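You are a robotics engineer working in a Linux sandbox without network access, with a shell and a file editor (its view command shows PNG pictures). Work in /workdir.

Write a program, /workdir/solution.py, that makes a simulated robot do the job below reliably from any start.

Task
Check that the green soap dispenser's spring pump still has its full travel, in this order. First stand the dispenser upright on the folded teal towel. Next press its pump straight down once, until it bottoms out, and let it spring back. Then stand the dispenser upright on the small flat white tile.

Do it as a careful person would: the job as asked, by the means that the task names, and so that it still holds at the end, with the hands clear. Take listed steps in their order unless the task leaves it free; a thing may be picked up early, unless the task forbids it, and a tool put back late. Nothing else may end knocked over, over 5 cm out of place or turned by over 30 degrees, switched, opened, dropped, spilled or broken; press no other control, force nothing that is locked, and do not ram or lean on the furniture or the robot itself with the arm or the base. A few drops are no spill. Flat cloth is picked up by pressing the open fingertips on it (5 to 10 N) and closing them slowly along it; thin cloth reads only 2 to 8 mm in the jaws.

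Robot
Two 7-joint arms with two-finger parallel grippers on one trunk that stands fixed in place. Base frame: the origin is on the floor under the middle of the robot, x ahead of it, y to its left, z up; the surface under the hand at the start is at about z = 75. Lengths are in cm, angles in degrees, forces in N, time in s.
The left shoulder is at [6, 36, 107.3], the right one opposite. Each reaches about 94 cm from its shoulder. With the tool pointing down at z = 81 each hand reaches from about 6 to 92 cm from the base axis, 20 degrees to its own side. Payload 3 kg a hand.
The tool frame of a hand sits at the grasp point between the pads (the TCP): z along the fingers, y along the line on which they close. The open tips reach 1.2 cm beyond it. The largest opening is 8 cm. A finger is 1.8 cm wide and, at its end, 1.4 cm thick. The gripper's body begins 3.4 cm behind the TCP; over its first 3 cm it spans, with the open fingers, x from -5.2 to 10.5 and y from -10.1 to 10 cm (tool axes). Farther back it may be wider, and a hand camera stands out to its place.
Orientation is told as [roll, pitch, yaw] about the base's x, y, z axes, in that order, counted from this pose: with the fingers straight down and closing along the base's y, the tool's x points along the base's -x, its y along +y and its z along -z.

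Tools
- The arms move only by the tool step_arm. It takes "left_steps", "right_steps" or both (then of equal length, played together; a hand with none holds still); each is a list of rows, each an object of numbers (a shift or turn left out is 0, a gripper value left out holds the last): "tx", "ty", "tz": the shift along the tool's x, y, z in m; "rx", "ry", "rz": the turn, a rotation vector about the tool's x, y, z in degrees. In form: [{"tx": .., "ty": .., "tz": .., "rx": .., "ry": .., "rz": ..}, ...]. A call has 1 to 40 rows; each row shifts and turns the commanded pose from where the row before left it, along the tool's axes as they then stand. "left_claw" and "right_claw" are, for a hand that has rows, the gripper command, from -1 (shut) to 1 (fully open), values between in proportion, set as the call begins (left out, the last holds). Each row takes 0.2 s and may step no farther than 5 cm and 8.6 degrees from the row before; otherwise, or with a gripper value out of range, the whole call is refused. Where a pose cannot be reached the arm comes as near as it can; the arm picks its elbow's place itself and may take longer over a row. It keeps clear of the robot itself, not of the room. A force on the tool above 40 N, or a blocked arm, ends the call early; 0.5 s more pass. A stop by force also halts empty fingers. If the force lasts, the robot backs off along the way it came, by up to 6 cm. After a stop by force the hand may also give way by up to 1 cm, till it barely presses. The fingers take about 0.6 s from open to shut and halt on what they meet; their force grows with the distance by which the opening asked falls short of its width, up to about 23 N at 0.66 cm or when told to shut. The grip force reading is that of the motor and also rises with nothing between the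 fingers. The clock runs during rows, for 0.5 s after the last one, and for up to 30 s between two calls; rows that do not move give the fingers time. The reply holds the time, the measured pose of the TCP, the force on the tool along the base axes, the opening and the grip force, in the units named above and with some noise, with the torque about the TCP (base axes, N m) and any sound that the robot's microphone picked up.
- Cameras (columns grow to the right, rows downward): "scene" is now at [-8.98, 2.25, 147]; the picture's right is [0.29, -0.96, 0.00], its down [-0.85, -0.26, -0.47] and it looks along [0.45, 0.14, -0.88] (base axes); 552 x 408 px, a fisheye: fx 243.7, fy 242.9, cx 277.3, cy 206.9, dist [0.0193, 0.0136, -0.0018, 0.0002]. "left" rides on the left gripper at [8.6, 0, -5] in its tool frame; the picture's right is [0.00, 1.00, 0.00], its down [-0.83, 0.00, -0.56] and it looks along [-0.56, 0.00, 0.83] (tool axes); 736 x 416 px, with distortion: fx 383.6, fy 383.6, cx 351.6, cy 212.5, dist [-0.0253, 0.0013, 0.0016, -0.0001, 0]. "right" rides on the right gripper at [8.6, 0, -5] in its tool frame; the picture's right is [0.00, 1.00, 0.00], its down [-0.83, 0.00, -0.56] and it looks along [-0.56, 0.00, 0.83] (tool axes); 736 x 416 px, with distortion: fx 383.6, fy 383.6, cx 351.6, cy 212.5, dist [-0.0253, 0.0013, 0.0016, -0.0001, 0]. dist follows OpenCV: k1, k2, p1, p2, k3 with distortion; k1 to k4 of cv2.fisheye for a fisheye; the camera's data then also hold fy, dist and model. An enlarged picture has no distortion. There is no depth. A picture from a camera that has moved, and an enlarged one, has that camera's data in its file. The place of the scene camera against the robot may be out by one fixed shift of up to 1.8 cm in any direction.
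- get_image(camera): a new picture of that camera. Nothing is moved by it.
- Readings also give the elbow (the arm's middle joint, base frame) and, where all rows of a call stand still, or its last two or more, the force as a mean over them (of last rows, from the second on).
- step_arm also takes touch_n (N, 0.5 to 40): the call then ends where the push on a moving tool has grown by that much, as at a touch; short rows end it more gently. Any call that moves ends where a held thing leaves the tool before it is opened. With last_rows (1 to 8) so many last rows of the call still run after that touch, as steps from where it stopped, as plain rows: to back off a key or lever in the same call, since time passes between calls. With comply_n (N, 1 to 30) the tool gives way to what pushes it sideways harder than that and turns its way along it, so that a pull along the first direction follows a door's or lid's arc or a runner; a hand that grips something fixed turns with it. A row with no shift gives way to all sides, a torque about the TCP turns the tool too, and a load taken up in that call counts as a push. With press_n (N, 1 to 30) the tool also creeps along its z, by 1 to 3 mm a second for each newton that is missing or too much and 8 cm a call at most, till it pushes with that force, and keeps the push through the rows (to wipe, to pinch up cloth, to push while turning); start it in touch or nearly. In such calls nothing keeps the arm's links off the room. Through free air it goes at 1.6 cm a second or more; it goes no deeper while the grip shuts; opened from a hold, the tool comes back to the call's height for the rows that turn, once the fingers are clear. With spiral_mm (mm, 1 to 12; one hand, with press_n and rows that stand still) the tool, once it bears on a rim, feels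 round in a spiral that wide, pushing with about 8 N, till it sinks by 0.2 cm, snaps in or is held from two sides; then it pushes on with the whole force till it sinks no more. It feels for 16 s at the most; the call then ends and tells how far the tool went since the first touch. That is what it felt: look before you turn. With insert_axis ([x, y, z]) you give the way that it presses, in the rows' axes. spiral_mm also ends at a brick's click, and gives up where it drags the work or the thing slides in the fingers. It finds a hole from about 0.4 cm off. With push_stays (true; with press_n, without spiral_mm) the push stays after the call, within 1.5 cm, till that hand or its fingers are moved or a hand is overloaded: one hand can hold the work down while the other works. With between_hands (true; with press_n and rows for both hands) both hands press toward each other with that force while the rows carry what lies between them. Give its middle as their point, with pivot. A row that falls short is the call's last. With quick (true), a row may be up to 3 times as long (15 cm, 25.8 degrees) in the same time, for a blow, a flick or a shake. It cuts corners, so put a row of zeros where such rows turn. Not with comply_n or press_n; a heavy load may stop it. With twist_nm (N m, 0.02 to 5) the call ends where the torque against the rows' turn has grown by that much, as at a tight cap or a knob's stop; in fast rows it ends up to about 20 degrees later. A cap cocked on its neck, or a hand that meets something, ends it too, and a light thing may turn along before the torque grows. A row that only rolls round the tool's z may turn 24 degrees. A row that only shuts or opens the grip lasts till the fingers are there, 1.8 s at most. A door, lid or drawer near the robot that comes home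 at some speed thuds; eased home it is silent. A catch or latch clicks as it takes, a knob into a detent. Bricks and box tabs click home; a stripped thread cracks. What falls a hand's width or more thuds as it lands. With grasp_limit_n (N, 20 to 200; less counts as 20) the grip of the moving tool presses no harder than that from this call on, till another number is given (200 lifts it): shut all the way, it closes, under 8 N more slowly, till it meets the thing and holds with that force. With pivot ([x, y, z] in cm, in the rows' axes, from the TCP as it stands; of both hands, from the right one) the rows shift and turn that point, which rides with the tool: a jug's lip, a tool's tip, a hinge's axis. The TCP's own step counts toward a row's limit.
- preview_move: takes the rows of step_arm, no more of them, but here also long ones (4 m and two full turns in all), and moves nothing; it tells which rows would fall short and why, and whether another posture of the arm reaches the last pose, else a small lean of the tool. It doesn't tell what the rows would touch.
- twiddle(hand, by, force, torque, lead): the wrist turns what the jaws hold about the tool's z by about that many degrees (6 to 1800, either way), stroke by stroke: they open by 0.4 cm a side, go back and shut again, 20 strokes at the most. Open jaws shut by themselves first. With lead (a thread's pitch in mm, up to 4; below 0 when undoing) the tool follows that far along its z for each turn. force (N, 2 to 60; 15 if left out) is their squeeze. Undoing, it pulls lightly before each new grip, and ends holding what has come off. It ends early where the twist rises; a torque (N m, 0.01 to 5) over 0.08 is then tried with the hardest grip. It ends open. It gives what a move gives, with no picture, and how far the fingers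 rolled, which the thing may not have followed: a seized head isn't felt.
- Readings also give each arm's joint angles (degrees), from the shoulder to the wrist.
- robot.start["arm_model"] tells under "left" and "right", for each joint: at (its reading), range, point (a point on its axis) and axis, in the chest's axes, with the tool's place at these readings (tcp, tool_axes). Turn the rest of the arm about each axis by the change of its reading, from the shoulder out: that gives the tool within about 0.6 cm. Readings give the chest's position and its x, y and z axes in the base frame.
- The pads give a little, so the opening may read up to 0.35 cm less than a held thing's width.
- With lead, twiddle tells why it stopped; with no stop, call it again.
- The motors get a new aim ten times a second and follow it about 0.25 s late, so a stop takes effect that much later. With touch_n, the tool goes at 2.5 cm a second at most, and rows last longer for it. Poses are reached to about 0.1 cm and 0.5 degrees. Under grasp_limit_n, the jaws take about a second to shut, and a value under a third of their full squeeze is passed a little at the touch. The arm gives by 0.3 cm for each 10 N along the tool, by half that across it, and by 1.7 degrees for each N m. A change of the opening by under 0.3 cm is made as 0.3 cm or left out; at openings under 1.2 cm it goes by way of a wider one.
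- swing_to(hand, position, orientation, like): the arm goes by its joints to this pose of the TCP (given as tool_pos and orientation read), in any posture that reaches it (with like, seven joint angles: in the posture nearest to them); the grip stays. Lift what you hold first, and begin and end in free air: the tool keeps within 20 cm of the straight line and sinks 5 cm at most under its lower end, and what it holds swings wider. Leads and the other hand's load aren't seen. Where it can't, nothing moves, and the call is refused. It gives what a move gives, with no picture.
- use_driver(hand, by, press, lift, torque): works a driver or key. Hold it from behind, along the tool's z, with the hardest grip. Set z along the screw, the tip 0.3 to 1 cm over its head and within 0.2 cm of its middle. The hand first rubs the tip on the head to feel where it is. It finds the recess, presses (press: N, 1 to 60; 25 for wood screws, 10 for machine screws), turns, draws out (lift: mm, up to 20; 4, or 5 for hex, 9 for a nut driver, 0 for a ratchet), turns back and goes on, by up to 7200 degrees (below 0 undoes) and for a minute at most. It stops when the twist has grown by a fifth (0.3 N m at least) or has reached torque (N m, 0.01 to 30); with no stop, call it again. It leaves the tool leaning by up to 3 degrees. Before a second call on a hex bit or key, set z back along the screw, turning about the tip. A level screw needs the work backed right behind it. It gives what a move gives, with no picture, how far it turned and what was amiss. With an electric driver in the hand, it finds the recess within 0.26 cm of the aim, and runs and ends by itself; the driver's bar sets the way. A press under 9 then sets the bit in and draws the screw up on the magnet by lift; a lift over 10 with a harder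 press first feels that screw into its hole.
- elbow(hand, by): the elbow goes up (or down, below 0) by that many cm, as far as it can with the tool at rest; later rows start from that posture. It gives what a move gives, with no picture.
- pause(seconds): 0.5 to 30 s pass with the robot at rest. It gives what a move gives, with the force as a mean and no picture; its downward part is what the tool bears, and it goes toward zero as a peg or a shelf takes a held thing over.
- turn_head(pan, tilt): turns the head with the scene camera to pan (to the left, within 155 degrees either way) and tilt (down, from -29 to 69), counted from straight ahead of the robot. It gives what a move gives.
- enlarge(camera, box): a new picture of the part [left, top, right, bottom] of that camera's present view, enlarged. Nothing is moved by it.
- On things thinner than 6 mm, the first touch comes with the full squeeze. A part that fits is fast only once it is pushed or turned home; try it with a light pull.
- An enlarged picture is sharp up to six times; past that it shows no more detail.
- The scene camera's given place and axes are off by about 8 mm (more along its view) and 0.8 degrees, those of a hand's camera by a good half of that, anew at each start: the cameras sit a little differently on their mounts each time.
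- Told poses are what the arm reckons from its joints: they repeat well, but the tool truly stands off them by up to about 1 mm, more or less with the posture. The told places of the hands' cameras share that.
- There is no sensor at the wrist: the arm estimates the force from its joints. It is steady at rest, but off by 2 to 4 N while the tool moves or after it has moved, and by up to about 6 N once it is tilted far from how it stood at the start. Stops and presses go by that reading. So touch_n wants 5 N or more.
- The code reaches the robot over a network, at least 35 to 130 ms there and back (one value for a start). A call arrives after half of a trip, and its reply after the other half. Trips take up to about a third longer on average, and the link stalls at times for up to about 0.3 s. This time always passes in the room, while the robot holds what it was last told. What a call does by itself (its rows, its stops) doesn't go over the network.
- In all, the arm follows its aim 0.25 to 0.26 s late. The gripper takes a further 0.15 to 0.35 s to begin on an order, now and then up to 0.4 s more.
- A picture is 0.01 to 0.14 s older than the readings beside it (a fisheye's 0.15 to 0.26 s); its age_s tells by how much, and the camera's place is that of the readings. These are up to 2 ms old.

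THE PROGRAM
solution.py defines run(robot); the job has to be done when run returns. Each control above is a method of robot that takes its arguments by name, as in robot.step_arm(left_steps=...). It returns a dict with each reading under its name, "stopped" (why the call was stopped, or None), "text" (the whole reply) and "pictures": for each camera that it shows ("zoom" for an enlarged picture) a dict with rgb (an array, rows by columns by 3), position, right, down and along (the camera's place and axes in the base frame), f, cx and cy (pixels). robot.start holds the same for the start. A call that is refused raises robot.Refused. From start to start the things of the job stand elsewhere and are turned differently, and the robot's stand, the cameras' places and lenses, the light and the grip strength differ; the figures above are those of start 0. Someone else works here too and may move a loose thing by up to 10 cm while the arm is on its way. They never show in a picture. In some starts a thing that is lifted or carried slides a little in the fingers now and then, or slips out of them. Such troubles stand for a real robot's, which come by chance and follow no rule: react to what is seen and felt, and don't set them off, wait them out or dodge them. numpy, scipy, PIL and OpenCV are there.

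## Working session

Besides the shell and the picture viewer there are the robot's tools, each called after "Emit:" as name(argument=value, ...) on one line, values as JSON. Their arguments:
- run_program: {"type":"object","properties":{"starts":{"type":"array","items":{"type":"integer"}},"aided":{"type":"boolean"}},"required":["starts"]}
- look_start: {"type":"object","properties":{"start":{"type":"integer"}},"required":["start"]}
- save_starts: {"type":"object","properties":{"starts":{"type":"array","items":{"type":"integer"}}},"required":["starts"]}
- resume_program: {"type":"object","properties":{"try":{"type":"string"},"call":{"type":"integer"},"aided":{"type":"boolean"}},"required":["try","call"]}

Start 0 reads:
t: 0.0
left_tool_pos: [46.22, 26.66, 118.73]
left_orientation: [0.0, 0.0, -0.1]
left_contact_force: [0.0, 0.0, 0.0]
left_wrist_torque: [0.0, 0.0, 0.0]
left_width: 7.99
left_grip_force: 0.0
left_joint angles: [4.5, -26.9, 7.0, 128.5, 3.2, 78.2, 10.0]
left_elbow: [-0.98, 35.59, 139.2]
right_tool_pos: [65.19, -18.27, 117.76]
right_orientation: [0.0, 0.0, 0.0]
right_contact_force: [0.0, 0.0, 0.0]
right_wrist_torque: [0.0, 0.0, 0.0]
right_width: 7.99
right_grip_force: 0.1
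right_joint angles: [12.3, 10.3, 4.9, 89.6, -0.9, 80.1, 17.2]
right_elbow: [19.29, -32.43, 136.89]
chest position: [0.01, 0.01, 107.31]
chest axes: [[1.0, -0.0002, 0.0], [0.0002, 1.0, 0.0], [0.0, 0.0, 1.0]]
head pan, tilt: [16.9, 62.1]
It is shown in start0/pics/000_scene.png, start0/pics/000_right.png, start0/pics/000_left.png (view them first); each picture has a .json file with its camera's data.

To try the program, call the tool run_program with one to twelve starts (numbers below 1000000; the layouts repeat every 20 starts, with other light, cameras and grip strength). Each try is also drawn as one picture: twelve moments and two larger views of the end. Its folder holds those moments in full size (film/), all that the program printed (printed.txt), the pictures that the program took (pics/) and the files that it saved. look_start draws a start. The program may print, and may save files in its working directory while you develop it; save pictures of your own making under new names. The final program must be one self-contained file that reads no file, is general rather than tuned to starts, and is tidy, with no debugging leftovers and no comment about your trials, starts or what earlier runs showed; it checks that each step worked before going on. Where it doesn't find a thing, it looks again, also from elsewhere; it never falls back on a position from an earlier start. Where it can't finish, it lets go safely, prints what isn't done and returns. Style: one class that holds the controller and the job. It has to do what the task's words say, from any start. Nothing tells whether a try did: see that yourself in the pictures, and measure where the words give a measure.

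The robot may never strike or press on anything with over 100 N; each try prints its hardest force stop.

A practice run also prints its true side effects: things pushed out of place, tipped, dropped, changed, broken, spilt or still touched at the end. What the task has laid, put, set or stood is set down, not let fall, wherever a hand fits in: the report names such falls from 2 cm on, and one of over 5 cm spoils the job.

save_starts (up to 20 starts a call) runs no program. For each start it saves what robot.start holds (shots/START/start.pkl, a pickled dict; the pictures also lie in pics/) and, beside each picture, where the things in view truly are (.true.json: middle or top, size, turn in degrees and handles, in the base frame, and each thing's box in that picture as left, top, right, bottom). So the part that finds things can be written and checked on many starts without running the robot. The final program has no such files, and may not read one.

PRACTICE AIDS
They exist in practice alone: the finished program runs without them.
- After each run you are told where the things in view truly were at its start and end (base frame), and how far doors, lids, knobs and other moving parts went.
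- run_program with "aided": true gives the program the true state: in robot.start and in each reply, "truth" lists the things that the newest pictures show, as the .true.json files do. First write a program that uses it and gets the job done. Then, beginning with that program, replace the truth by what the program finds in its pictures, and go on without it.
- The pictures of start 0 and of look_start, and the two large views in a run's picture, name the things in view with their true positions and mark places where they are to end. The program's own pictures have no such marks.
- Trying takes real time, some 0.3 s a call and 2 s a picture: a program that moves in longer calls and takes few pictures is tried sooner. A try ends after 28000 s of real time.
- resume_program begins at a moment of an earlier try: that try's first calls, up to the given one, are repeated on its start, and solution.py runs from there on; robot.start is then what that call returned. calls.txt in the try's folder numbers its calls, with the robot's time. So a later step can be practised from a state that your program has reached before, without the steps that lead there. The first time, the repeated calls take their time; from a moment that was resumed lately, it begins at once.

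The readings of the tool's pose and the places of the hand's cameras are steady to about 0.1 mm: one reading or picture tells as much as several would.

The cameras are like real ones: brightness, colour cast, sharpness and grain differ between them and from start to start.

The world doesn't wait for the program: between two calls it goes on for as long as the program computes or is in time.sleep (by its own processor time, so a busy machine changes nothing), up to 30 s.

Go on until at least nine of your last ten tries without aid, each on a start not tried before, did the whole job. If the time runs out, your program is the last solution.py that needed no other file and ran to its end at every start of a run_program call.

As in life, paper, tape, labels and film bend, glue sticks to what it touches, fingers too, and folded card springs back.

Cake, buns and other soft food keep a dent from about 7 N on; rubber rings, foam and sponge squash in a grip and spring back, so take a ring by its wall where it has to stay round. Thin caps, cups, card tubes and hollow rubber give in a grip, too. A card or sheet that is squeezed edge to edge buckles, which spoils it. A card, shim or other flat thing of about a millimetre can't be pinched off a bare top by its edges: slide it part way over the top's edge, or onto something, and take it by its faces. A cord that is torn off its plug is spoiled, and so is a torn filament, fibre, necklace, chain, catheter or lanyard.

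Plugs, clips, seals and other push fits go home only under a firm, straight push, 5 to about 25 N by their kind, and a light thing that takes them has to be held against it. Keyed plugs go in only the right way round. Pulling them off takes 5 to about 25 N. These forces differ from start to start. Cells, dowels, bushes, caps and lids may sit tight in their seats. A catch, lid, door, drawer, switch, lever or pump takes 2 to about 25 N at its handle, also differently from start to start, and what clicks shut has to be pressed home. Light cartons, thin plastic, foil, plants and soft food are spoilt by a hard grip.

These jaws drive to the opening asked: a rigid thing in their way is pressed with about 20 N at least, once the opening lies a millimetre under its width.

```bash
cd /workdir; ls -laR . | head -50; cat start0/pics/*.json; nproc; python3 -V
```

```text
.:
total 16
drwxr-xr-x  4 agent agent 4096 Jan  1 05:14 .
drwxr-xr-x 22 root  root  4096 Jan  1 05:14 ..
drwxr-xr-x  2 agent agent 4096 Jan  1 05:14 pics
drwxr-xr-x  3 agent agent 4096 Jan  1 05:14 start0

./pics:
total 8
drwxr-xr-x 2 agent agent 4096 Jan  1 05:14 .
drwxr-xr-x 4 agent agent 4096 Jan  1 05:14 ..

./start0:
total 12
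drwxr-xr-x 3 agent agent 4096 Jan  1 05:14 .
drwxr-xr-x 4 agent agent 4096 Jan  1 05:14 ..
drwxr-xr-x 2 agent agent 4096 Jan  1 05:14 pics

./start0/pics:
total 1004
drwxr-xr-x 2 agent agent   4096 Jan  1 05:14 .
drwxr-xr-x 3 agent agent   4096 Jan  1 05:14 ..
-rw-r--r-- 1 agent agent    272 Jan  1  1970 000_left.json
-rw-r--r-- 1 agent agent 319567 Jan  1  1970 000_left.png
-rw-r--r-- 1 agent agent    271 Jan  1  1970 000_right.json
-rw-r--r-- 1 agent agent 339948 Jan  1  1970 000_right.png
-rw-r--r-- 1 agent agent    268 Jan  1  1970 000_scene.json
-rw-r--r-- 1 agent agent 340610 Jan  1  1970 000_scene.png
{"position": [37.57, 26.75, 123.75], "right": [0.0005, 1.0, -0.0005], "down": [0.8264, -0.0001, 0.563], "along": [0.563, -0.0007, -0.8264], "f": 383.6, "cx": 351.6, "cy": 212.5, "fy": 383.6, "dist": [-0.0253, 0.0013, 0.0016, -0.0001, 0], "model": "radial", "age_s": 0.028}{"position": [56.59, -18.27, 122.8], "right": [-0.0, 1.0, -0.0008], "down": [0.8265, 0.0005, 0.5631], "along": [0.5631, -0.0006, -0.8265], "f": 383.6, "cx": 351.6, "cy": 212.5, "fy": 383.6, "dist": [-0.0253, 0.0013, 0.0016, -0.0001, 0], "model": "radial", "age_s": 0.018}{"position": [-8.98, 2.25, 147.0], "right": [0.2899, -0.9571, 0.0], "down": [-0.8457, -0.2562, -0.4681], "along": [0.448, 0.1357, -0.8837], "f": 243.7, "cx": 277.3, "cy": 206.9, "fy": 242.9, "dist": [0.0193, 0.0136, -0.0018, 0.0002], "model": "fisheye", "age_s": 0.21}2
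Python 3.13.15
```

View /workdir/start0/pics/000_scene.png

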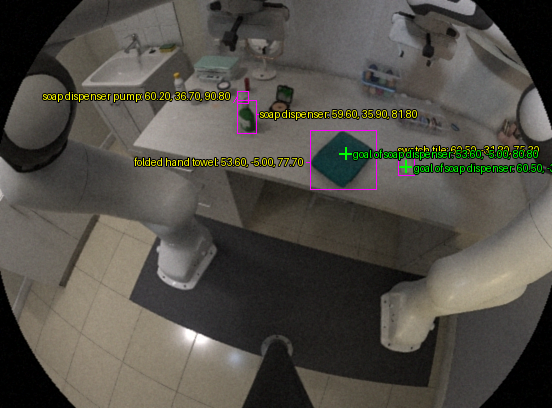

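View /workdir/start0/pics/000_right.png

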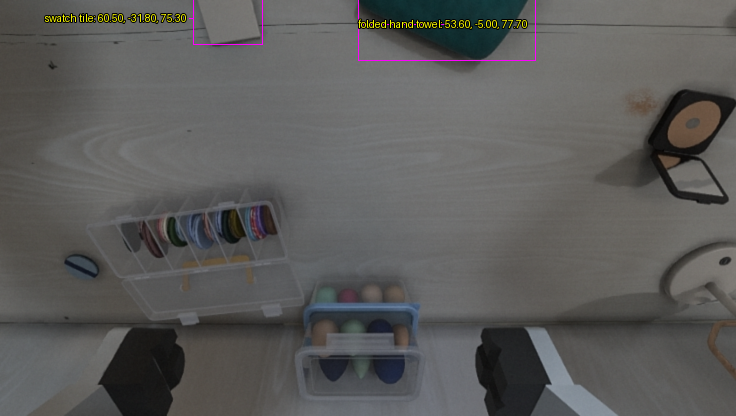

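View /workdir/start0/pics/000_left.png

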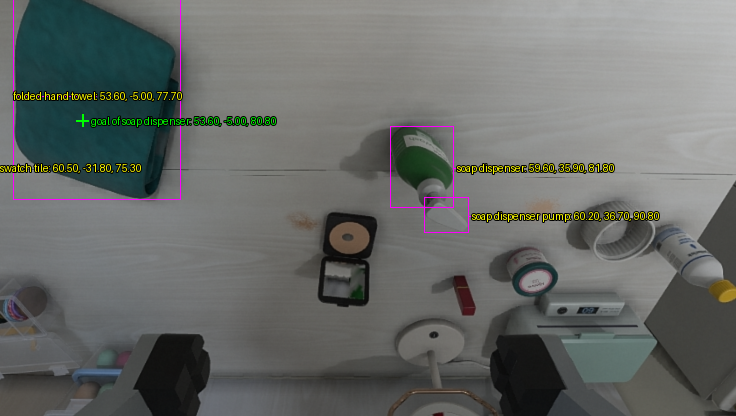

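Emit:
save_starts(starts=[0,1,2,3,4,5,6,7,8,9,10,11,12,13,14,15,16,17,18,19])

```text
shots/0: start.pkl, pics/000_scene.true.json, pics/000_right.true.json, pics/000_left.true.json
shots/1: start.pkl, pics/000_scene.true.json, pics/000_right.true.json, pics/000_left.true.json
shots/2: start.pkl, pics/000_scene.true.json, pics/000_right.true.json, pics/000_left.true.json
shots/3: start.pkl, pics/000_scene.true.json, pics/000_right.true.json, pics/000_left.true.json
shots/4: start.pkl, pics/000_scene.true.json, pics/000_right.true.json, pics/000_left.true.json
shots/5: start.pkl, pics/000_scene.true.json, pics/000_right.true.json, pics/000_left.true.json
shots/6: start.pkl, pics/000_scene.true.json, pics/000_right.true.json, pics/000_left.true.json
shots/7: start.pkl, pics/000_scene.true.json, pics/000_right.true.json, pics/000_left.true.json
shots/8: start.pkl, pics/000_scene.true.json, pics/000_right.true.json, pics/000_left.true.json
shots/9: start.pkl, pics/000_scene.true.json, pics/000_right.true.json, pics/000_left.true.json
shots/10: start.pkl, pics/000_scene.true.json, pics/000_right.true.json, pics/000_left.true.json
shots/11: start.pkl, pics/000_scene.true.json, pics/000_right.true.json, pics/000_left.true.json
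shots/12: start.pkl, pics/000_scene.true.json, pics/000_right.true.json, pics/000_left.true.json
shots/13: start.pkl, pics/000_scene.true.json, pics/000_right.true.json, pics/000_left.true.json
shots/14: start.pkl, pics/000_scene.true.json, pics/000_right.true.json, pics/000_left.true.json
shots/15: start.pkl, pics/000_scene.true.json, pics/000_right.true.json, pics/000_left.true.json
shots/16: start.pkl, pics/000_scene.true.json, pics/000_right.true.json, pics/000_left.true.json
shots/17: start.pkl, pics/000_scene.true.json, pics/000_right.true.json, pics/000_left.true.json
shots/18: start.pkl, pics/000_scene.true.json, pics/000_right.true.json, pics/000_left.true.json
shots/19: start.pkl, pics/000_scene.true.json, pics/000_right.true.json, pics/000_left.true.json
```

```bash
cd /workdir; ls shots/0 shots/0/pics; cat shots/0/pics/*.true.json; python3 -c "
import pickle
s=pickle.load(open('shots/0/start.pkl','rb'))
for k,v in s.items():
    if k=='pictures':
        for c,p in v.items(): print(c,{a:(b if a!='rgb' else b.shape) for a,b in p.items()})
    else: print(k,':',repr(v))
"
```

```text
shots/0:
pics
start.pkl

shots/0/pics:
000_left.json
000_left.png
000_left.true.json
000_right.json
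000_right.png
000_right.true.json
000_scene.json
000_scene.png
000_scene.true.json
{"time_s": 0.0, "things": [{"name": "soap dispenser", "centre": [59.6, 35.9, 81.8], "size": [7.8, 5.0, 13.7], "yaw": -123.0, "tilt": 0, "foot_top_z": [75.0, 88.7], "box": [390, 126, 453, 207]}, {"name": "folded hand towel", "centre": [53.6, -5.0, 77.7], "size": [23.8, 17.6, 5.5], "yaw": 156.0, "tilt": 0, "foot_top_z": [74.0, 81.3], "box": [13, -11, 180, 199]}, {"name": "soap dispenser pump", "centre": [60.2, 36.7, 90.8], "handles": [[59.6, 35.9, 91.5]], "moves": "slides", "axis": [0.0, 0.0, -1.0], "now": -0.0, "shut_open": [0.0, 1.3], "box": [424, 197, 468, 232]}, {"name": "swatch tile", "centre": [60.5, -31.8, 75.3], "size": [9.0, 6.0, 0.6], "yaw": 8.0, "tilt": 0, "foot_top_z": [75.0, 75.6], "box": [-41, 151, -21, 182]}]}{"time_s": 0.0, "things": [{"name": "soap dispenser", "centre": [59.6, 35.9, 81.8], "size": [7.8, 5.0, 13.7], "yaw": -123.0, "tilt": 0, "foot_top_z": [75.0, 88.7]}, {"name": "folded hand towel", "centre": [53.6, -5.0, 77.7], "size": [23.8, 17.6, 5.5], "yaw": 156.0, "tilt": 0, "foot_top_z": [74.0, 81.3], "box": [358, -13, 535, 60]}, {"name": "soap dispenser pump", "centre": [60.2, 36.7, 90.8], "handles": [[59.6, 35.9, 91.5]], "moves": "slides", "axis": [0.0, 0.0, -1.0], "now": -0.0, "shut_open": [0.0, 1.3]}, {"name": "swatch tile", "centre": [60.5, -31.8, 75.3], "size": [9.0, 6.0, 0.6], "yaw": 8.0, "tilt": 0, "foot_top_z": [75.0, 75.6], "box": [193, -12, 262, 44]}]}{"time_s": 0.0, "things": [{"name": "soap dispenser", "centre": [59.6, 35.9, 81.8], "size": [7.8, 5.0, 13.7], "yaw": -123.0, "tilt": 0, "foot_top_z": [75.0, 88.7], "box": [237, 100, 256, 133]}, {"name": "folded hand towel", "centre": [53.6, -5.0, 77.7], "size": [23.8, 17.6, 5.5], "yaw": 156.0, "tilt": 0, "foot_top_z":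 [74.0, 81.3], "box": [310, 130, 376, 189]}, {"name": "soap dispenser pump", "centre": [60.2, 36.7, 90.8], "handles": [[59.6, 35.9, 91.5]], "moves": "slides", "axis": [0.0, 0.0, -1.0], "now": -0.0, "shut_open": [0.0, 1.3], "box": [237, 91, 248, 103]}, {"name": "swatch tile", "centre": [60.5, -31.8, 75.3], "size": [9.0, 6.0, 0.6], "yaw": 8.0, "tilt": 0, "foot_top_z": [75.0, 75.6], "box": [398, 156, 414, 175]}]}stopped : None
text : 't: 0.0\nleft_tool_pos: [46.22, 26.66, 118.73]\nleft_orientation: [0.0, 0.0, -0.1]\nleft_contact_force: [0.0, 0.0, 0.0]\nleft_wrist_torque: [0.0, 0.0, 0.0]\nleft_width: 7.99\nleft_grip_force: 0.0\nleft_joint angles: [4.5, -26.9, 7.0, 128.5, 3.2, 78.2, 10.0]\nleft_elbow: [-0.98, 35.59, 139.2]\nright_tool_pos: [65.19, -18.27, 117.76]\nright_orientation: [0.0, 0.0, 0.0]\nright_contact_force: [0.0, 0.0, 0.0]\nright_wrist_torque: [0.0, 0.0, 0.0]\nright_width: 7.99\nright_grip_force: 0.1\nright_joint angles: [12.3, 10.3, 4.9, 89.6, -0.9, 80.1, 17.2]\nright_elbow: [19.29, -32.43, 136.89]\nchest position: [0.01, 0.01, 107.31]\nchest axes: [[1.0, -0.0002, 0.0], [0.0002, 1.0, 0.0], [0.0, 0.0, 1.0]]\nhead pan, tilt: [16.9, 62.1]'
t : 0.0
left_tool_pos : [46.22, 26.66, 118.73]
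left_orientation : [0.0, 0.0, -0.1]
left_contact_force : [0.0, 0.0, 0.0]
left_wrist_torque : [0.0, 0.0, 0.0]
left_width : 7.99
left_grip_force : 0.0
left_joint angles : [4.5, -26.9, 7.0, 128.5, 3.2, 78.2, 10.0]
left_elbow : [-0.98, 35.59, 139.2]
right_tool_pos : [65.19, -18.27, 117.76]
right_orientation : [0.0, 0.0, 0.0]
right_contact_force : [0.0, 0.0, 0.0]
right_wrist_torque : [0.0, 0.0, 0.0]
right_width : 7.99
right_grip_force : 0.1
right_joint angles : [12.3, 10.3, 4.9, 89.6, -0.9, 80.1, 17.2]
right_elbow : [19.29, -32.43, 136.89]
chest position : [0.01, 0.01, 107.31]
chest axes : [[1.0, -0.0002, 0.0], [0.0002, 1.0, 0.0], [0.0, 0.0, 1.0]]
head pan, tilt : [16.9, 62.1]
scene {'position': array([ -8.98,   2.25, 147.  ]), 'right': array([ 0.2899, -0.9571,  0.    ]), 'down': array([-0.8457, -0.2562, -0.4681]), 'along': array([ 0.448 ,  0.1357, -0.8837]), 'f': 243.7, 'cx': 277.3, 'cy': 206.9, 'fy': 242.9, 'dist': array([ 0.0193,  0.0136, -0.0018,  0.0002]), 'model': 'fisheye', 'age_s': 0.21, 'rgb': (408, 552, 3)}
right {'position': array([ 56.59, -18.27, 122.8 ]), 'right': array([-0.e+00,  1.e+00, -8.e-04]), 'down': array([8.265e-01, 5.000e-04, 5.631e-01]), 'along': array([ 5.631e-01, -6.000e-04, -8.265e-01]), 'f': 383.6, 'cx': 351.6, 'cy': 212.5, 'fy': 383.6, 'dist': array([-0.0253,  0.0013,  0.0016, -0.0001,  0.    ]), 'model': 'radial', 'age_s': 0.018, 'rgb': (416, 736, 3)}
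left {'position': array([ 37.57,  26.75, 123.75]), 'right': array([ 5.e-04,  1.e+00, -5.e-04]), 'down': array([ 8.264e-01, -1.000e-04,  5.630e-01]), 'along': array([ 5.630e-01, -7.000e-04, -8.264e-01]), 'f': 383.6, 'cx': 351.6, 'cy': 212.5, 'fy': 383.6, 'dist': array([-0.0253,  0.0013,  0.0016, -0.0001,  0.    ]), 'model': 'radial', 'age_s': 0.028, 'rgb': (416, 736, 3)}
arm_model : {'left': {'at': [4.52, -26.88, 6.98, 128.49, 3.21, 78.24, 10.05], 'range': [[-164.0, 164.0], [-99.0, 99.0], [-164.0, 164.0], [6.0, 174.0], [-164.0, 164.0], [-33.0, 179.0], [-209.0, 119.0]], 'point': [[6.0, 36.0, 0.0], [6.0, 36.0, 0.0], [-8.24, 37.13, 28.19], [-1.04, 35.55, 31.89], [37.54, 28.21, 32.12], [37.54, 28.21, 32.12], [46.21, 26.67, 21.42]], 'axis': [[0.0, 0.0, -1.0], [0.0788, 0.9969, 0.0], [0.4507, -0.0356, -0.892], [0.1863, 0.981, 0.0549], [-0.9638, 0.1716, 0.2038], [0.1753, 0.9845, 0.0002], [0.0, -0.0002, 1.0]], 'slides': [False, False, False, False, False, False, False], 'tcp': [46.21, 26.67, 11.42], 'tool_axes': [[-1.0, 0.0008, 0.0], [0.0008, 1.0, 0.0002], [0.0, 0.0002, -1.0]]}, 'right': {'at': [12.32, 10.32, 4.86, 89.58, -0.88, 80.15, 17.24], 'range': [[-164.0, 164.0], [-99.0, 99.0], [-164.0, 164.0], [6.0, 174.0], [-164.0, 164.0], [-33.0, 179.0], [-209.0, 119.0]], 'point': [[6.0, -36.0, 0.0], [6.0, -36.0, 0.0], [11.53, -34.79, 31.09], [19.28, -32.39, 29.62], [56.8, -20.87, 31.17], [56.8, -20.87, 31.17], [65.2, -18.26, 20.47]], 'axis': [[0.0, 0.0, 1.0], [-0.2133, 0.977, 0.0], [0.1749, 0.0382, 0.9838], [-0.2939, 0.9557, 0.0152], [0.941, 0.2921, -0.1711], [-0.2965, 0.955, 0.0], [-0.0001, 0.0, -1.0]], 'slides': [False, False, False, False, False, False, False], 'tcp': [65.2, -18.26, 10.47], 'tool_axes': [[-1.0, 0.0, 0.0001], [0.0, 1.0, 0.0], [-0.0001, 0.0, -1.0]]}}
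```

```bash
cd /workdir; cat > /tmp/t.py <<'E'
import pickle,json,glob
from PIL import Image
import numpy as np
for i in range(20):
    s=pickle.load(open(f'shots/{i}/start.pkl','rb'))
    T={}
    for f in glob.glob(f'shots/{i}/pics/*.true.json'):
        for t in json.load(open(f))['things']: T[t['name']]=t
    print(i,'L',s['left_tool_pos'],s['left_orientation'],'R',s['right_tool_pos'],s['right_orientation'],s['head pan, tilt'],s['chest position'], s['pictures']['scene']['position'])
    for n,t in sorted(T.items()): print('    ',{k:v for k,v in t.items() if k not in('box','moves','axis')})
for k in range(0,20,4):
    im=Image.new('RGB',(552+736*2,416*4))
    for j in range(4):
        s=pickle.load(open(f'shots/{k+j}/start.pkl','rb'))
        im.paste(Image.fromarray(s['pictures']['scene']['rgb']),(0,416*j))
        im.paste(Image.fromarray(s['pictures']['left']['rgb']),(552,416*j))
        im.paste(Image.fromarray(s['pictures']['right']['rgb']),(552+736,416*j))
    im.save(f'/tmp/m{k//4}.png')
E
python3 /tmp/t.py
```

```text
0 L [46.22, 26.66, 118.73] [0.0, 0.0, -0.1] R [65.19, -18.27, 117.76] [0.0, 0.0, 0.0] [16.9, 62.1] [0.01, 0.01, 107.31] [ -8.98   2.25 147.  ]
     {'name': 'folded hand towel', 'centre': [53.6, -5.0, 77.7], 'size': [23.8, 17.6, 5.5], 'yaw': 156.0, 'tilt': 0, 'foot_top_z': [74.0, 81.3]}
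     {'name': 'soap dispenser', 'centre': [59.6, 35.9, 81.8], 'size': [7.8, 5.0, 13.7], 'yaw': -123.0, 'tilt': 0, 'foot_top_z': [75.0, 88.7]}
     {'name': 'soap dispenser pump', 'centre': [60.2, 36.7, 90.8], 'handles': [[59.6, 35.9, 91.5]], 'now': -0.0, 'shut_open': [0.0, 1.3]}
     {'name': 'swatch tile', 'centre': [60.5, -31.8, 75.3], 'size': [9.0, 6.0, 0.6], 'yaw': 8.0, 'tilt': 0, 'foot_top_z': [75.0, 75.6]}
1 L [52.18, 26.22, 115.17] [0.0, 0.1, 0.1] R [60.31, -16.35, 120.53] [-0.1, 0.1, -0.1] [1.6, 31.4] [0.0, -0.01, 107.3] [ -4.99   0.32 152.25]
     {'name': 'folded hand towel', 'centre': [74.9, -10.4, 77.7], 'size': [23.8, 17.6, 5.5], 'yaw': 107.0, 'tilt': 0, 'foot_top_z': [74.0, 81.3]}
     {'name': 'powder compact', 'centre': [62.4, 22.0, 75.6], 'size': [8.0, 8.0, 1.2], 'yaw': -98.0, 'tilt': 0, 'foot_top_z': [75.0, 76.2]}
     {'name': 'powder compact lid', 'centre': [68.0, 21.2, 79.9], 'handles': [[69.5, 21.0, 83.9]], 'pivot': [66.4, 21.4, 76.2], 'now': 110.0, 'shut_open': [0.0, 125.0]}
     {'name': 'soap dispenser', 'centre': [47.3, 23.5, 81.8], 'size': [7.8, 5.0, 13.7], 'yaw': 70.0, 'tilt': 0, 'foot_top_z': [75.0, 88.7]}
     {'name': 'soap dispenser pump', 'centre': [47.0, 22.6, 90.8], 'handles': [[47.3, 23.5, 91.5]], 'now': -0.0, 'shut_open': [0.0, 1.3]}
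     {'name': 'swatch tile', 'centre': [51.6, -11.8, 75.3], 'size': [9.0, 6.0, 0.6], 'yaw': -53.0, 'tilt': 0, 'foot_top_z': [75.0, 75.6]}
2 L [46.2, 43.89, 119.74] [0.0, 0.0, 0.0] R [59.58, -2.09, 118.5] [0.0, 0.0, 0.0] [33.2, 53.1] [0.0, 0.0, 107.3] [ -8.77   4.99 148.33]
     {'name': 'folded hand towel', 'centre': [64.3, 7.8, 77.7], 'size': [23.8, 17.6, 5.5], 'yaw': -62.0, 'tilt': 0, 'foot_top_z': [74.0, 81.3]}
     {'name': 'soap dispenser', 'centre': [60.3, 44.2, 81.8], 'size': [7.8, 5.0, 13.7], 'yaw': 15.0, 'tilt': 0, 'foot_top_z': [75.0, 88.7]}
     {'name': 'soap dispenser pump', 'centre': [59.4, 43.9, 90.8], 'handles': [[60.3, 44.2, 91.5]], 'now': -0.0, 'shut_open': [0.0, 1.3]}
     {'name': 'swatch tile', 'centre': [45.5, -20.0, 75.3], 'size': [9.0, 6.0, 0.6], 'yaw': 27.0, 'tilt': 0, 'foot_top_z': [75.0, 75.6]}
3 L [50.68, 23.09, 118.58] [0.0, 0.0, 0.0] R [51.89, -23.15, 115.68] [0.0, 0.0, 0.0] [-22.8, 40.4] [0.0, 0.0, 107.3] [ -6.59  -4.11 150.52]
     {'name': 'folded hand towel', 'centre': [82.9, -10.5, 77.7], 'size': [23.8, 17.6, 5.5], 'yaw': 68.0, 'tilt': 0, 'foot_top_z': [74.0, 81.3]}
     {'name': 'soap dispenser', 'centre': [73.4, 21.8, 81.8], 'size': [7.8, 5.0, 13.7], 'yaw': 26.0, 'tilt': 0, 'foot_top_z': [75.0, 88.7]}
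     {'name': 'soap dispenser pump', 'centre': [72.5, 21.4, 90.8], 'handles': [[73.4, 21.8, 91.5]], 'now': -0.0, 'shut_open': [0.0, 1.3]}
     {'name': 'swatch tile', 'centre': [70.9, -36.5, 75.3], 'size': [9.0, 6.0, 0.6], 'yaw': 138.0, 'tilt': 0, 'foot_top_z': [75.0, 75.6]}
4 L [33.46, 2.77, 116.54] [0.0, 0.0, -0.1] R [44.09, -45.26, 111.48] [0.0, 0.0, 0.0] [-31.2, 56.9] [0.01, -0.0, 107.31] [ -9.08  -4.44 147.74]
     {'name': 'folded hand towel', 'centre': [65.1, -20.6, 77.7], 'size': [23.8, 17.6, 5.5], 'yaw': 108.0, 'tilt': 0, 'foot_top_z': [74.0, 81.3]}
     {'name': 'soap dispenser', 'centre': [47.0, 0.7, 81.8], 'size': [7.8, 5.0, 13.7], 'yaw': -110.0, 'tilt': 0, 'foot_top_z': [75.0, 88.7]}
     {'name': 'soap dispenser pump', 'centre': [47.3, 1.6, 90.8], 'handles': [[47.0, 0.7, 91.5]], 'now': -0.0, 'shut_open': [0.0, 1.3]}
     {'name': 'swatch tile', 'centre': [45.1, -55.0, 75.3], 'size': [9.0, 6.0, 0.6], 'yaw': 8.0, 'tilt': 0, 'foot_top_z': [75.0, 75.6]}
5 L [59.88, 25.26, 118.92] [0.0, 0.0, 0.0] R [60.5, -17.49, 114.39] [0.0, 0.0, 0.0] [-12.2, 68.8] [-0.0, 0.01, 107.29] [ -9.92  -1.39 146.16]
     {'name': 'folded hand towel', 'centre': [65.9, -0.7, 77.7], 'size': [23.8, 17.6, 5.5], 'yaw': 12.0, 'tilt': 0, 'foot_top_z': [74.0, 81.3]}
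     {'name': 'soap dispenser', 'centre': [68.5, 30.9, 81.8], 'size': [7.8, 5.0, 13.7], 'yaw': 141.0, 'tilt': 0, 'foot_top_z': [75.0, 88.7]}
     {'name': 'soap dispenser pump', 'centre': [69.3, 30.3, 90.8], 'handles': [[68.5, 30.9, 91.5]], 'now': -0.0, 'shut_open': [0.0, 1.3]}
     {'name': 'swatch tile', 'centre': [49.6, -38.7, 75.3], 'size': [9.0, 6.0, 0.6], 'yaw': -50.0, 'tilt': 0, 'foot_top_z': [75.0, 75.6]}
6 L [54.15, 14.21, 113.27] [0.0, 0.0, 0.0] R [56.72, -37.01, 116.33] [0.0, 0.0, 0.0] [6.4, 62.4] [0.01, -0.0, 107.29] [ -8.75   0.85 146.96]
     {'name': 'folded hand towel', 'centre': [65.7, -20.4, 77.7], 'size': [23.8, 17.6, 5.5], 'yaw': 40.0, 'tilt': 0, 'foot_top_z': [74.0, 81.3]}
     {'name': 'powder compact', 'centre': [75.0, 13.8, 75.6], 'size': [8.0, 8.0, 1.2], 'yaw': -98.0, 'tilt': 0, 'foot_top_z': [75.0, 76.2]}
     {'name': 'powder compact lid', 'centre': [80.6, 13.0, 79.9], 'handles': [[82.1, 12.8, 83.9]], 'pivot': [79.0, 13.2, 76.2], 'now': 110.0, 'shut_open': [0.0, 125.0]}
     {'name': 'soap dispenser', 'centre': [73.3, 3.1, 81.8], 'size': [7.8, 5.0, 13.7], 'yaw': 25.0, 'tilt': 0, 'foot_top_z': [75.0, 88.7]}
     {'name': 'soap dispenser pump', 'centre': [72.4, 2.7, 90.8], 'handles': [[73.3, 3.1, 91.5]], 'now': -0.0, 'shut_open': [0.0, 1.3]}
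     {'name': 'swatch tile', 'centre': [59.1, -48.1, 75.3], 'size': [9.0, 6.0, 0.6], 'yaw': 162.0, 'tilt': 0, 'foot_top_z': [75.0, 75.6]}
7 L [62.99, 17.86, 117.35] [0.0, 0.0, 0.1] R [55.26, -24.71, 112.93] [0.0, 0.0, 0.1] [-24.7, 61.0] [-0.01, -0.01, 107.3] [ -9.2   -3.32 147.15]
     {'name': 'folded hand towel', 'centre': [59.1, -13.7, 77.7], 'size': [23.8, 17.6, 5.5], 'yaw': -41.0, 'tilt': 0, 'foot_top_z': [74.0, 81.3]}
     {'name': 'powder compact', 'centre': [75.0, 19.8, 75.6], 'size': [8.0, 8.0, 1.2], 'yaw': -98.0, 'tilt': 0, 'foot_top_z': [75.0, 76.2]}
     {'name': 'powder compact lid', 'centre': [80.6, 19.0, 79.9], 'handles': [[82.1, 18.8, 83.9]], 'pivot': [79.0, 19.2, 76.2], 'now': 110.0, 'shut_open': [0.0, 125.0]}
     {'name': 'soap dispenser', 'centre': [65.0, 25.2, 81.8], 'size': [7.8, 5.0, 13.7], 'yaw': 115.0, 'tilt': 0, 'foot_top_z': [75.0, 88.7]}
     {'name': 'soap dispenser pump', 'centre': [65.4, 24.3, 90.8], 'handles': [[65.0, 25.2, 91.5]], 'now': -0.0, 'shut_open': [0.0, 1.3]}
     {'name': 'swatch tile', 'centre': [61.0, -44.9, 75.3], 'size': [9.0, 6.0, 0.6], 'yaw': 38.0, 'tilt': 0, 'foot_top_z': [75.0, 75.6]}
8 L [63.5, 12.58, 109.75] [0.0, 0.0, 0.0] R [48.83, -37.64, 116.95] [0.0, 0.0, 0.1] [5.5, 25.8] [0.0, 0.0, 107.3] [ -4.7    1.12 153.39]
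     {'name': 'folded hand towel', 'centre': [57.4, -15.7, 77.7], 'size': [23.8, 17.6, 5.5], 'yaw': 7.0, 'tilt': 0, 'foot_top_z': [74.0, 81.3]}
     {'name': 'powder compact', 'centre': [75.0, 20.4, 75.6], 'size': [8.0, 8.0, 1.2], 'yaw': -98.0, 'tilt': 0, 'foot_top_z': [75.0, 76.2]}
     {'name': 'powder compact lid', 'centre': [80.6, 19.6, 79.9], 'handles': [[82.1, 19.4, 83.9]], 'pivot': [79.0, 19.8, 76.2], 'now': 110.0, 'shut_open': [0.0, 125.0]}
     {'name': 'soap dispenser', 'centre': [66.9, 8.2, 81.8], 'size': [7.8, 5.0, 13.7], 'yaw': -73.0, 'tilt': 0, 'foot_top_z': [75.0, 88.7]}
     {'name': 'soap dispenser pump', 'centre': [66.6, 9.1, 90.8], 'handles': [[66.9, 8.2, 91.5]], 'now': -0.0, 'shut_open': [0.0, 1.3]}
     {'name': 'swatch tile', 'centre': [53.6, -41.4, 75.3], 'size': [9.0, 6.0, 0.6], 'yaw': 31.0, 'tilt': 0, 'foot_top_z': [75.0, 75.6]}
9 L [61.31, 20.15, 119.25] [0.0, 0.0, 0.0] R [44.32, -33.61, 119.9] [0.0, 0.0, -0.1] [7.0, 54.8] [0.01, 0.01, 107.3] [ -7.59   1.08 148.06]
     {'name': 'folded hand towel', 'centre': [74.2, -1.2, 77.7], 'size': [23.8, 17.6, 5.5], 'yaw': -68.0, 'tilt': 0, 'foot_top_z': [74.0, 81.3]}
     {'name': 'powder compact', 'centre': [67.1, 27.0, 75.6], 'size': [8.0, 8.0, 1.2], 'yaw': -98.0, 'tilt': 0, 'foot_top_z': [75.0, 76.2]}
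     {'name': 'powder compact lid', 'centre': [72.7, 26.2, 79.9], 'handles': [[74.2, 26.0, 83.9]], 'pivot': [71.1, 26.4, 76.2], 'now': 110.0, 'shut_open': [0.0, 125.0]}
     {'name': 'soap dispenser', 'centre': [50.5, 9.4, 81.8], 'size': [7.8, 5.0, 13.7], 'yaw': 167.0, 'tilt': 0, 'foot_top_z': [75.0, 88.7]}
     {'name': 'soap dispenser pump', 'centre': [51.5, 9.2, 90.8], 'handles': [[50.5, 9.4, 91.5]], 'now': -0.0, 'shut_open': [0.0, 1.3]}
     {'name': 'swatch tile', 'centre': [49.8, -51.4, 75.3], 'size': [9.0, 6.0, 0.6], 'yaw': -152.0, 'tilt': 0, 'foot_top_z': [75.0, 75.6]}
10 L [59.67, 17.81, 111.8] [0.0, 0.0, -0.1] R [51.74, -27.29, 120.1] [0.0, 0.0, 0.0] [-29.7, 47.2] [-0.0, -0.01, 107.29] [ -7.82  -4.91 149.31]
     {'name': 'folded hand towel', 'centre': [87.7, -4.0, 77.7], 'size': [23.8, 17.6, 5.5], 'yaw': -10.0, 'tilt': 0, 'foot_top_z': [74.0, 81.3]}
     {'name': 'powder compact', 'centre': [80.0, 18.3, 75.6], 'size': [8.0, 8.0, 1.2], 'yaw': -98.0, 'tilt': 0, 'foot_top_z': [75.0, 76.2]}
     {'name': 'powder compact lid', 'centre': [85.6, 17.5, 79.9], 'handles': [[87.1, 17.3, 83.9]], 'pivot': [84.0, 17.7, 76.2], 'now': 110.0, 'shut_open': [0.0, 125.0]}
     {'name': 'soap dispenser', 'centre': [67.1, 17.7, 81.8], 'size': [7.8, 5.0, 13.7], 'yaw': -72.0, 'tilt': 0, 'foot_top_z': [75.0, 88.7]}
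     {'name': 'soap dispenser pump', 'centre': [66.8, 18.6, 90.8], 'handles': [[67.1, 17.7, 91.5]], 'now': -0.0, 'shut_open': [0.0, 1.3]}
     {'name': 'swatch tile', 'centre': [63.7, -46.7, 75.3], 'size': [9.0, 6.0, 0.6], 'yaw': 95.0, 'tilt': 0, 'foot_top_z': [75.0, 75.6]}
11 L [52.37, 21.84, 119.48] [0.0, -0.1, 0.0] R [53.17, -28.73, 112.94] [0.0, 0.0, 0.0] [6.8, 59.4] [0.01, -0.02, 107.3] [ -8.27   0.97 147.38]
     {'name': 'folded hand towel', 'centre': [73.2, -11.2, 77.7], 'size': [23.8, 17.6, 5.5], 'yaw': 78.0, 'tilt': 0, 'foot_top_z': [74.0, 81.3]}
     {'name': 'powder compact lid', 'centre': [70.8, 26.2, 79.9], 'handles': [[72.3, 26.0, 83.9]], 'pivot': [69.2, 26.4, 76.2], 'now': 110.1, 'shut_open': [0.0, 125.0]}
     {'name': 'soap dispenser', 'centre': [51.4, 19.0, 81.8], 'size': [7.8, 5.0, 13.7], 'yaw': -118.0, 'tilt': 0, 'foot_top_z': [75.0, 88.7]}
     {'name': 'soap dispenser pump', 'centre': [51.9, 19.9, 90.8], 'handles': [[51.4, 19.0, 91.5]], 'now': -0.0, 'shut_open': [0.0, 1.3]}
     {'name': 'swatch tile', 'centre': [49.8, -26.8, 75.3], 'size': [9.0, 6.0, 0.6], 'yaw': -3.0, 'tilt': 0, 'foot_top_z': [75.0, 75.6]}
12 L [55.45, 13.18, 118.44] [0.0, 0.0, 0.1] R [45.47, -26.88, 110.83] [0.0, 0.0, -0.1] [-30.6, 29.2] [0.01, -0.01, 107.29] [ -6.45  -5.89 152.71]
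     {'name': 'folded hand towel', 'centre': [60.4, -5.2, 77.7], 'size': [23.8, 17.6, 5.5], 'yaw': 34.0, 'tilt': 0, 'foot_top_z': [74.0, 81.3]}
     {'name': 'soap dispenser', 'centre': [65.8, 15.5, 81.8], 'size': [7.8, 5.0, 13.7], 'yaw': -13.0, 'tilt': 0, 'foot_top_z': [75.0, 88.7]}
     {'name': 'soap dispenser pump', 'centre': [64.8, 15.7, 90.8], 'handles': [[65.8, 15.5, 91.5]], 'now': -0.0, 'shut_open': [0.0, 1.3]}
     {'name': 'swatch tile', 'centre': [54.8, -44.5, 75.3], 'size': [9.0, 6.0, 0.6], 'yaw': 118.0, 'tilt': 0, 'foot_top_z': [75.0, 75.6]}
13 L [51.15, 17.9, 113.25] [0.0, 0.0, 0.0] R [56.33, -24.82, 113.74] [0.0, 0.0, 0.0] [11.7, 67.2] [-0.01, -0.01, 107.3] [ -9.64   1.4  146.35]
     {'name': 'folded hand towel', 'centre': [70.5, -30.6, 77.7], 'size': [23.8, 17.6, 5.5], 'yaw': -88.0, 'tilt': 0, 'foot_top_z': [74.0, 81.3]}
     {'name': 'soap dispenser', 'centre': [64.6, 30.2, 81.8], 'size': [7.8, 5.0, 13.7], 'yaw': 163.0, 'tilt': 0, 'foot_top_z': [75.0, 88.7]}
     {'name': 'soap dispenser pump', 'centre': [65.5, 29.9, 90.8], 'handles': [[64.6, 30.2, 91.5]], 'now': -0.0, 'shut_open': [0.0, 1.3]}
     {'name': 'swatch tile', 'centre': [75.9, -50.8, 75.3], 'size': [9.0, 6.0, 0.6], 'yaw': -16.0, 'tilt': 0, 'foot_top_z': [75.0, 75.6]}
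14 L [52.15, 30.58, 109.91] [0.0, 0.0, -0.1] R [48.39, -18.25, 116.06] [0.0, 0.0, 0.0] [-11.6, 29.6] [-0.01, 0.0, 107.28] [ -5.11  -2.32 152.62]
     {'name': 'folded hand towel', 'centre': [84.8, -6.3, 77.7], 'size': [23.8, 17.6, 5.5], 'yaw': 160.0, 'tilt': 0, 'foot_top_z': [74.0, 81.3]}
     {'name': 'powder compact', 'centre': [75.0, 32.2, 75.6], 'size': [8.0, 8.0, 1.2], 'yaw': -98.0, 'tilt': 0, 'foot_top_z': [75.0, 76.2]}
     {'name': 'powder compact lid', 'centre': [80.6, 31.4, 79.9], 'handles': [[82.1, 31.2, 83.9]], 'pivot': [79.0, 31.6, 76.2], 'now': 110.0, 'shut_open': [0.0, 125.0]}
     {'name': 'soap dispenser', 'centre': [61.3, 35.8, 81.8], 'size': [7.8, 5.0, 13.7], 'yaw': -24.0, 'tilt': 0, 'foot_top_z': [75.0, 88.7]}
     {'name': 'soap dispenser pump', 'centre': [60.4, 36.2, 90.8], 'handles': [[61.3, 35.8, 91.5]], 'now': -0.0, 'shut_open': [0.0, 1.3]}
     {'name': 'swatch tile', 'centre': [50.7, -39.0, 75.3], 'size': [9.0, 6.0, 0.6], 'yaw': -174.0, 'tilt': 0, 'foot_top_z': [75.0, 75.6]}
15 L [56.11, 17.66, 113.22] [0.0, 0.0, -0.1] R [59.79, -31.53, 112.73] [0.0, 0.0, 0.1] [-4.0, 52.7] [0.01, 0.01, 107.3] [ -7.26  -0.63 148.39]
     {'name': 'folded hand towel', 'centre': [73.2, 2.8, 77.7], 'size': [23.8, 17.6, 5.5], 'yaw': 135.0, 'tilt': 0, 'foot_top_z': [74.0, 81.3]}
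     {'name': 'locking flap', 'centre': [96.3, -21.8, 89.3], 'handles': [[96.1, -21.8, 88.4]], 'pivot': [96.3, -21.8, 90.6], 'now': -0.0, 'shut_open': [0.0, 100.0]}
     {'name': 'powder compact', 'centre': [65.2, 27.0, 75.6], 'size': [8.0, 8.0, 1.2], 'yaw': -98.0, 'tilt': 0, 'foot_top_z': [75.0, 76.2]}
     {'name': 'powder compact lid', 'centre': [70.8, 26.2, 79.9], 'handles': [[72.3, 26.0, 83.9]], 'pivot': [69.2, 26.4, 76.2], 'now': 110.0, 'shut_open': [0.0, 125.0]}
     {'name': 'powder puff', 'centre': [84.4, -43.4, 77.7], 'corners': [[86.9, -43.3, 77.1], [86.6, -42.7, 78.4], [81.9, -43.5, 78.4], [82.0, -43.9, 78.3]], 'top_z': 80.2}
     {'name': 'soap dispenser', 'centre': [52.5, -6.5, 81.8], 'size': [7.8, 5.0, 13.7], 'yaw': 0.0, 'tilt': 0, 'foot_top_z': [75.0, 88.7]}
     {'name': 'soap dispenser pump', 'centre': [51.5, -6.5, 90.8], 'handles': [[52.5, -6.5, 91.5]], 'now': -0.0, 'shut_open': [0.0, 1.3]}
     {'name': 'stained powder puff', 'centre': [83.1, -34.3, 77.9], 'corners': [[85.6, -34.4, 78.1], [85.5, -33.5, 78.1], [80.5, -34.3, 77.7], [80.7, -35.1, 77.7]], 'top_z': 80.5}
     {'name': 'swatch tile', 'centre': [56.9, -30.6, 75.3], 'size': [9.0, 6.0, 0.6], 'yaw': -151.0, 'tilt': 0, 'foot_top_z': [75.0, 75.6]}
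16 L [54.93, 32.48, 118.16] [0.0, 0.0, 0.0] R [61.21, -18.84, 113.89] [0.0, 0.0, 0.0] [18.1, 56.6] [0.01, 0.01, 107.3] [ -8.22   2.68 147.79]
     {'name': 'folded hand towel', 'centre': [78.4, 13.8, 77.7], 'size': [23.8, 17.6, 5.5], 'yaw': 169.0, 'tilt': 0, 'foot_top_z': [74.0, 81.3]}
     {'name': 'soap dispenser', 'centre': [57.7, 21.6, 81.8], 'size': [7.8, 5.0, 13.7], 'yaw': 157.0, 'tilt': 0, 'foot_top_z': [75.0, 88.7]}
     {'name': 'soap dispenser pump', 'centre': [58.6, 21.2, 90.8], 'handles': [[57.7, 21.6, 91.5]], 'now': -0.0, 'shut_open': [0.0, 1.3]}
     {'name': 'swatch tile', 'centre': [71.2, -40.1, 75.3], 'size': [9.0, 6.0, 0.6], 'yaw': 146.0, 'tilt': 0, 'foot_top_z': [75.0, 75.6]}
17 L [62.2, 30.59, 112.82] [0.0, -0.1, -0.1] R [51.25, -15.88, 119.1] [0.0, 0.0, 0.0] [7.1, 55.0] [0.03, 0.02, 107.29] [ -7.62   1.09 148.02]
     {'name': 'face cream jar', 'centre': [75.5, 51.5, 77.5], 'size': [6.4, 6.4, 4.9], 'yaw': -70.0, 'tilt': 0, 'foot_top_z': [75.0, 79.9]}
     {'name': 'folded hand towel', 'centre': [57.2, 3.7, 77.7], 'size': [23.8, 17.6, 5.5], 'yaw': -82.0, 'tilt': 0, 'foot_top_z': [74.0, 81.3]}
     {'name': 'lid', 'centre': [75.5, 51.5, 79.8], 'size': [7.2, 7.2, 1.0], 'yaw': -70.0, 'tilt': 0, 'foot_top_z': [79.3, 80.3]}
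     {'name': 'lipstick', 'centre': [80.0, 41.0, 78.3], 'size': [2.0, 2.0, 6.6], 'yaw': -89.0, 'tilt': 0, 'foot_top_z': [75.0, 81.6]}
     {'name': 'lipstick cap', 'centre': [80.0, 41.0, 80.1], 'size': [2.0, 2.0, 4.6], 'yaw': -89.0, 'tilt': 0, 'foot_top_z': [77.8, 82.4]}
     {'name': 'mirror head', 'centre': [98.2, 38.0, 96.0], 'handles': [[98.2, 38.0, 104.2]], 'pivot': [98.2, 38.0, 96.0], 'now': 0.0, 'shut_open': [0.0, 50.0]}
     {'name': 'powder compact', 'centre': [70.0, 38.4, 75.6], 'size': [8.0, 8.0, 1.2], 'yaw': -98.0, 'tilt': 0, 'foot_top_z': [75.0, 76.2]}
     {'name': 'powder compact lid', 'centre': [75.6, 37.6, 79.9], 'handles': [[77.1, 37.4, 83.9]], 'pivot': [74.0, 37.8, 76.2], 'now': 110.0, 'shut_open': [0.0, 125.0]}
     {'name': 'soap dispenser', 'centre': [36.5, 13.5, 81.8], 'size': [7.8, 5.0, 13.7], 'yaw': -138.0, 'tilt': 0, 'foot_top_z': [75.0, 88.7]}
     {'name': 'soap dispenser pump', 'centre': [37.2, 14.1, 90.8], 'handles': [[36.5, 13.5, 91.5]], 'now': -0.0, 'shut_open': [0.0, 1.3]}
     {'name': 'swatch tile', 'centre': [58.6, -15.6, 75.3], 'size': [9.0, 6.0, 0.6], 'yaw': -15.0, 'tilt': 0, 'foot_top_z': [75.0, 75.6]}
18 L [48.14, 31.01, 114.39] [-0.1, 0.0, 0.1] R [63.48, -17.46, 120.2] [0.0, 0.0, 0.0] [-13.3, 63.9] [-0.01, -0.02, 107.29] [ -9.13  -1.72 146.76]
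     {'name': 'folded hand towel', 'centre': [76.6, -5.7, 77.7], 'size': [23.8, 17.6, 5.5], 'yaw': 15.0, 'tilt': 0, 'foot_top_z': [74.0, 81.3]}
     {'name': 'powder compact', 'centre': [68.0, 32.0, 75.6], 'size': [8.0, 8.0, 1.2], 'yaw': -98.0, 'tilt': 0, 'foot_top_z': [75.0, 76.2]}
     {'name': 'powder compact lid', 'centre': [73.6, 31.2, 79.9], 'handles': [[75.1, 31.0, 83.9]], 'pivot': [72.0, 31.4, 76.2], 'now': 110.1, 'shut_open': [0.0, 125.0]}
     {'name': 'soap dispenser', 'centre': [49.1, 42.6, 81.8], 'size': [7.8, 5.0, 13.7], 'yaw': 156.0, 'tilt': 0, 'foot_top_z': [75.0, 88.7]}
     {'name': 'soap dispenser pump', 'centre': [50.0, 42.2, 90.8], 'handles': [[49.1, 42.6, 91.5]], 'now': -0.0, 'shut_open': [0.0, 1.3]}
     {'name': 'swatch tile', 'centre': [61.2, -38.0, 75.3], 'size': [9.0, 6.0, 0.6], 'yaw': -130.0, 'tilt': 0, 'foot_top_z': [75.0, 75.6]}
19 L [59.83, 27.02, 113.3] [0.0, 0.0, 0.0] R [60.27, -15.7, 110.05] [0.0, 0.0, 0.0] [-9.0, 23.8] [-0.0, 0.0, 107.3] [ -4.69  -1.84 153.81]
     {'name': 'folded hand towel', 'centre': [75.9, 4.0, 77.7], 'size': [23.8, 17.6, 5.5], 'yaw': 96.0, 'tilt': 0, 'foot_top_z': [74.0, 81.3]}
     {'name': 'lid', 'centre': [75.5, 51.5, 79.8], 'size': [7.2, 7.2, 1.0], 'yaw': -70.0, 'tilt': 0, 'foot_top_z': [79.3, 80.3]}
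     {'name': 'lipstick', 'centre': [80.0, 41.0, 78.3], 'size': [2.0, 2.0, 6.6], 'yaw': -89.0, 'tilt': 0, 'foot_top_z': [75.0, 81.6]}
     {'name': 'lipstick cap', 'centre': [80.0, 41.0, 80.1], 'size': [2.0, 2.0, 4.6], 'yaw': -89.0, 'tilt': 0, 'foot_top_z': [77.8, 82.4]}
     {'name': 'locking flap', 'centre': [96.3, -21.8, 89.3], 'handles': [[96.1, -21.8, 88.4]], 'pivot': [96.3, -21.8, 90.6], 'now': -0.0, 'shut_open': [0.0, 100.0]}
     {'name': 'mirror head', 'centre': [98.2, 38.0, 96.0], 'handles': [[98.2, 38.0, 104.2]], 'pivot': [98.2, 38.0, 96.0], 'now': 0.0, 'shut_open': [0.0, 50.0]}
     {'name': 'powder compact', 'centre': [77.1, 27.0, 75.6], 'size': [8.0, 8.0, 1.2], 'yaw': -98.0, 'tilt': 0, 'foot_top_z': [75.0, 76.2]}
     {'name': 'powder compact lid', 'centre': [82.7, 26.2, 79.9], 'handles': [[84.2, 26.0, 83.9]], 'pivot': [81.1, 26.4, 76.2], 'now': 110.1, 'shut_open': [0.0, 125.0]}
     {'name': 'powder puff', 'centre': [83.8, -36.3, 77.9], 'corners': [[86.4, -36.1, 78.4], [86.3, -35.5, 77.8], [81.3, -36.3, 78.0], [81.4, -37.0, 77.9]], 'top_z': 80.5}
     {'name': 'soap dispenser', 'centre': [58.2, 32.8, 81.8], 'size': [7.8, 5.0, 13.7], 'yaw': -153.0, 'tilt': 0, 'foot_top_z': [75.0, 88.7]}
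     {'name': 'soap dispenser pump', 'centre': [59.1, 33.2, 90.8], 'handles': [[58.2, 32.8, 91.5]], 'now': -0.0, 'shut_open': [0.0, 1.3]}
     {'name': 'stained powder puff', 'centre': [83.1, -34.3, 77.9], 'corners': [[85.6, -34.4, 78.1], [85.5, -33.5, 78.1], [80.5, -34.3, 77.7], [80.7, -35.1, 77.7]], 'top_z': 80.5}
     {'name': 'swatch tile', 'centre': [67.4, -47.8, 75.3], 'size': [9.0, 6.0, 0.6], 'yaw': -94.0, 'tilt': 0, 'foot_top_z': [75.0, 75.6]}
```

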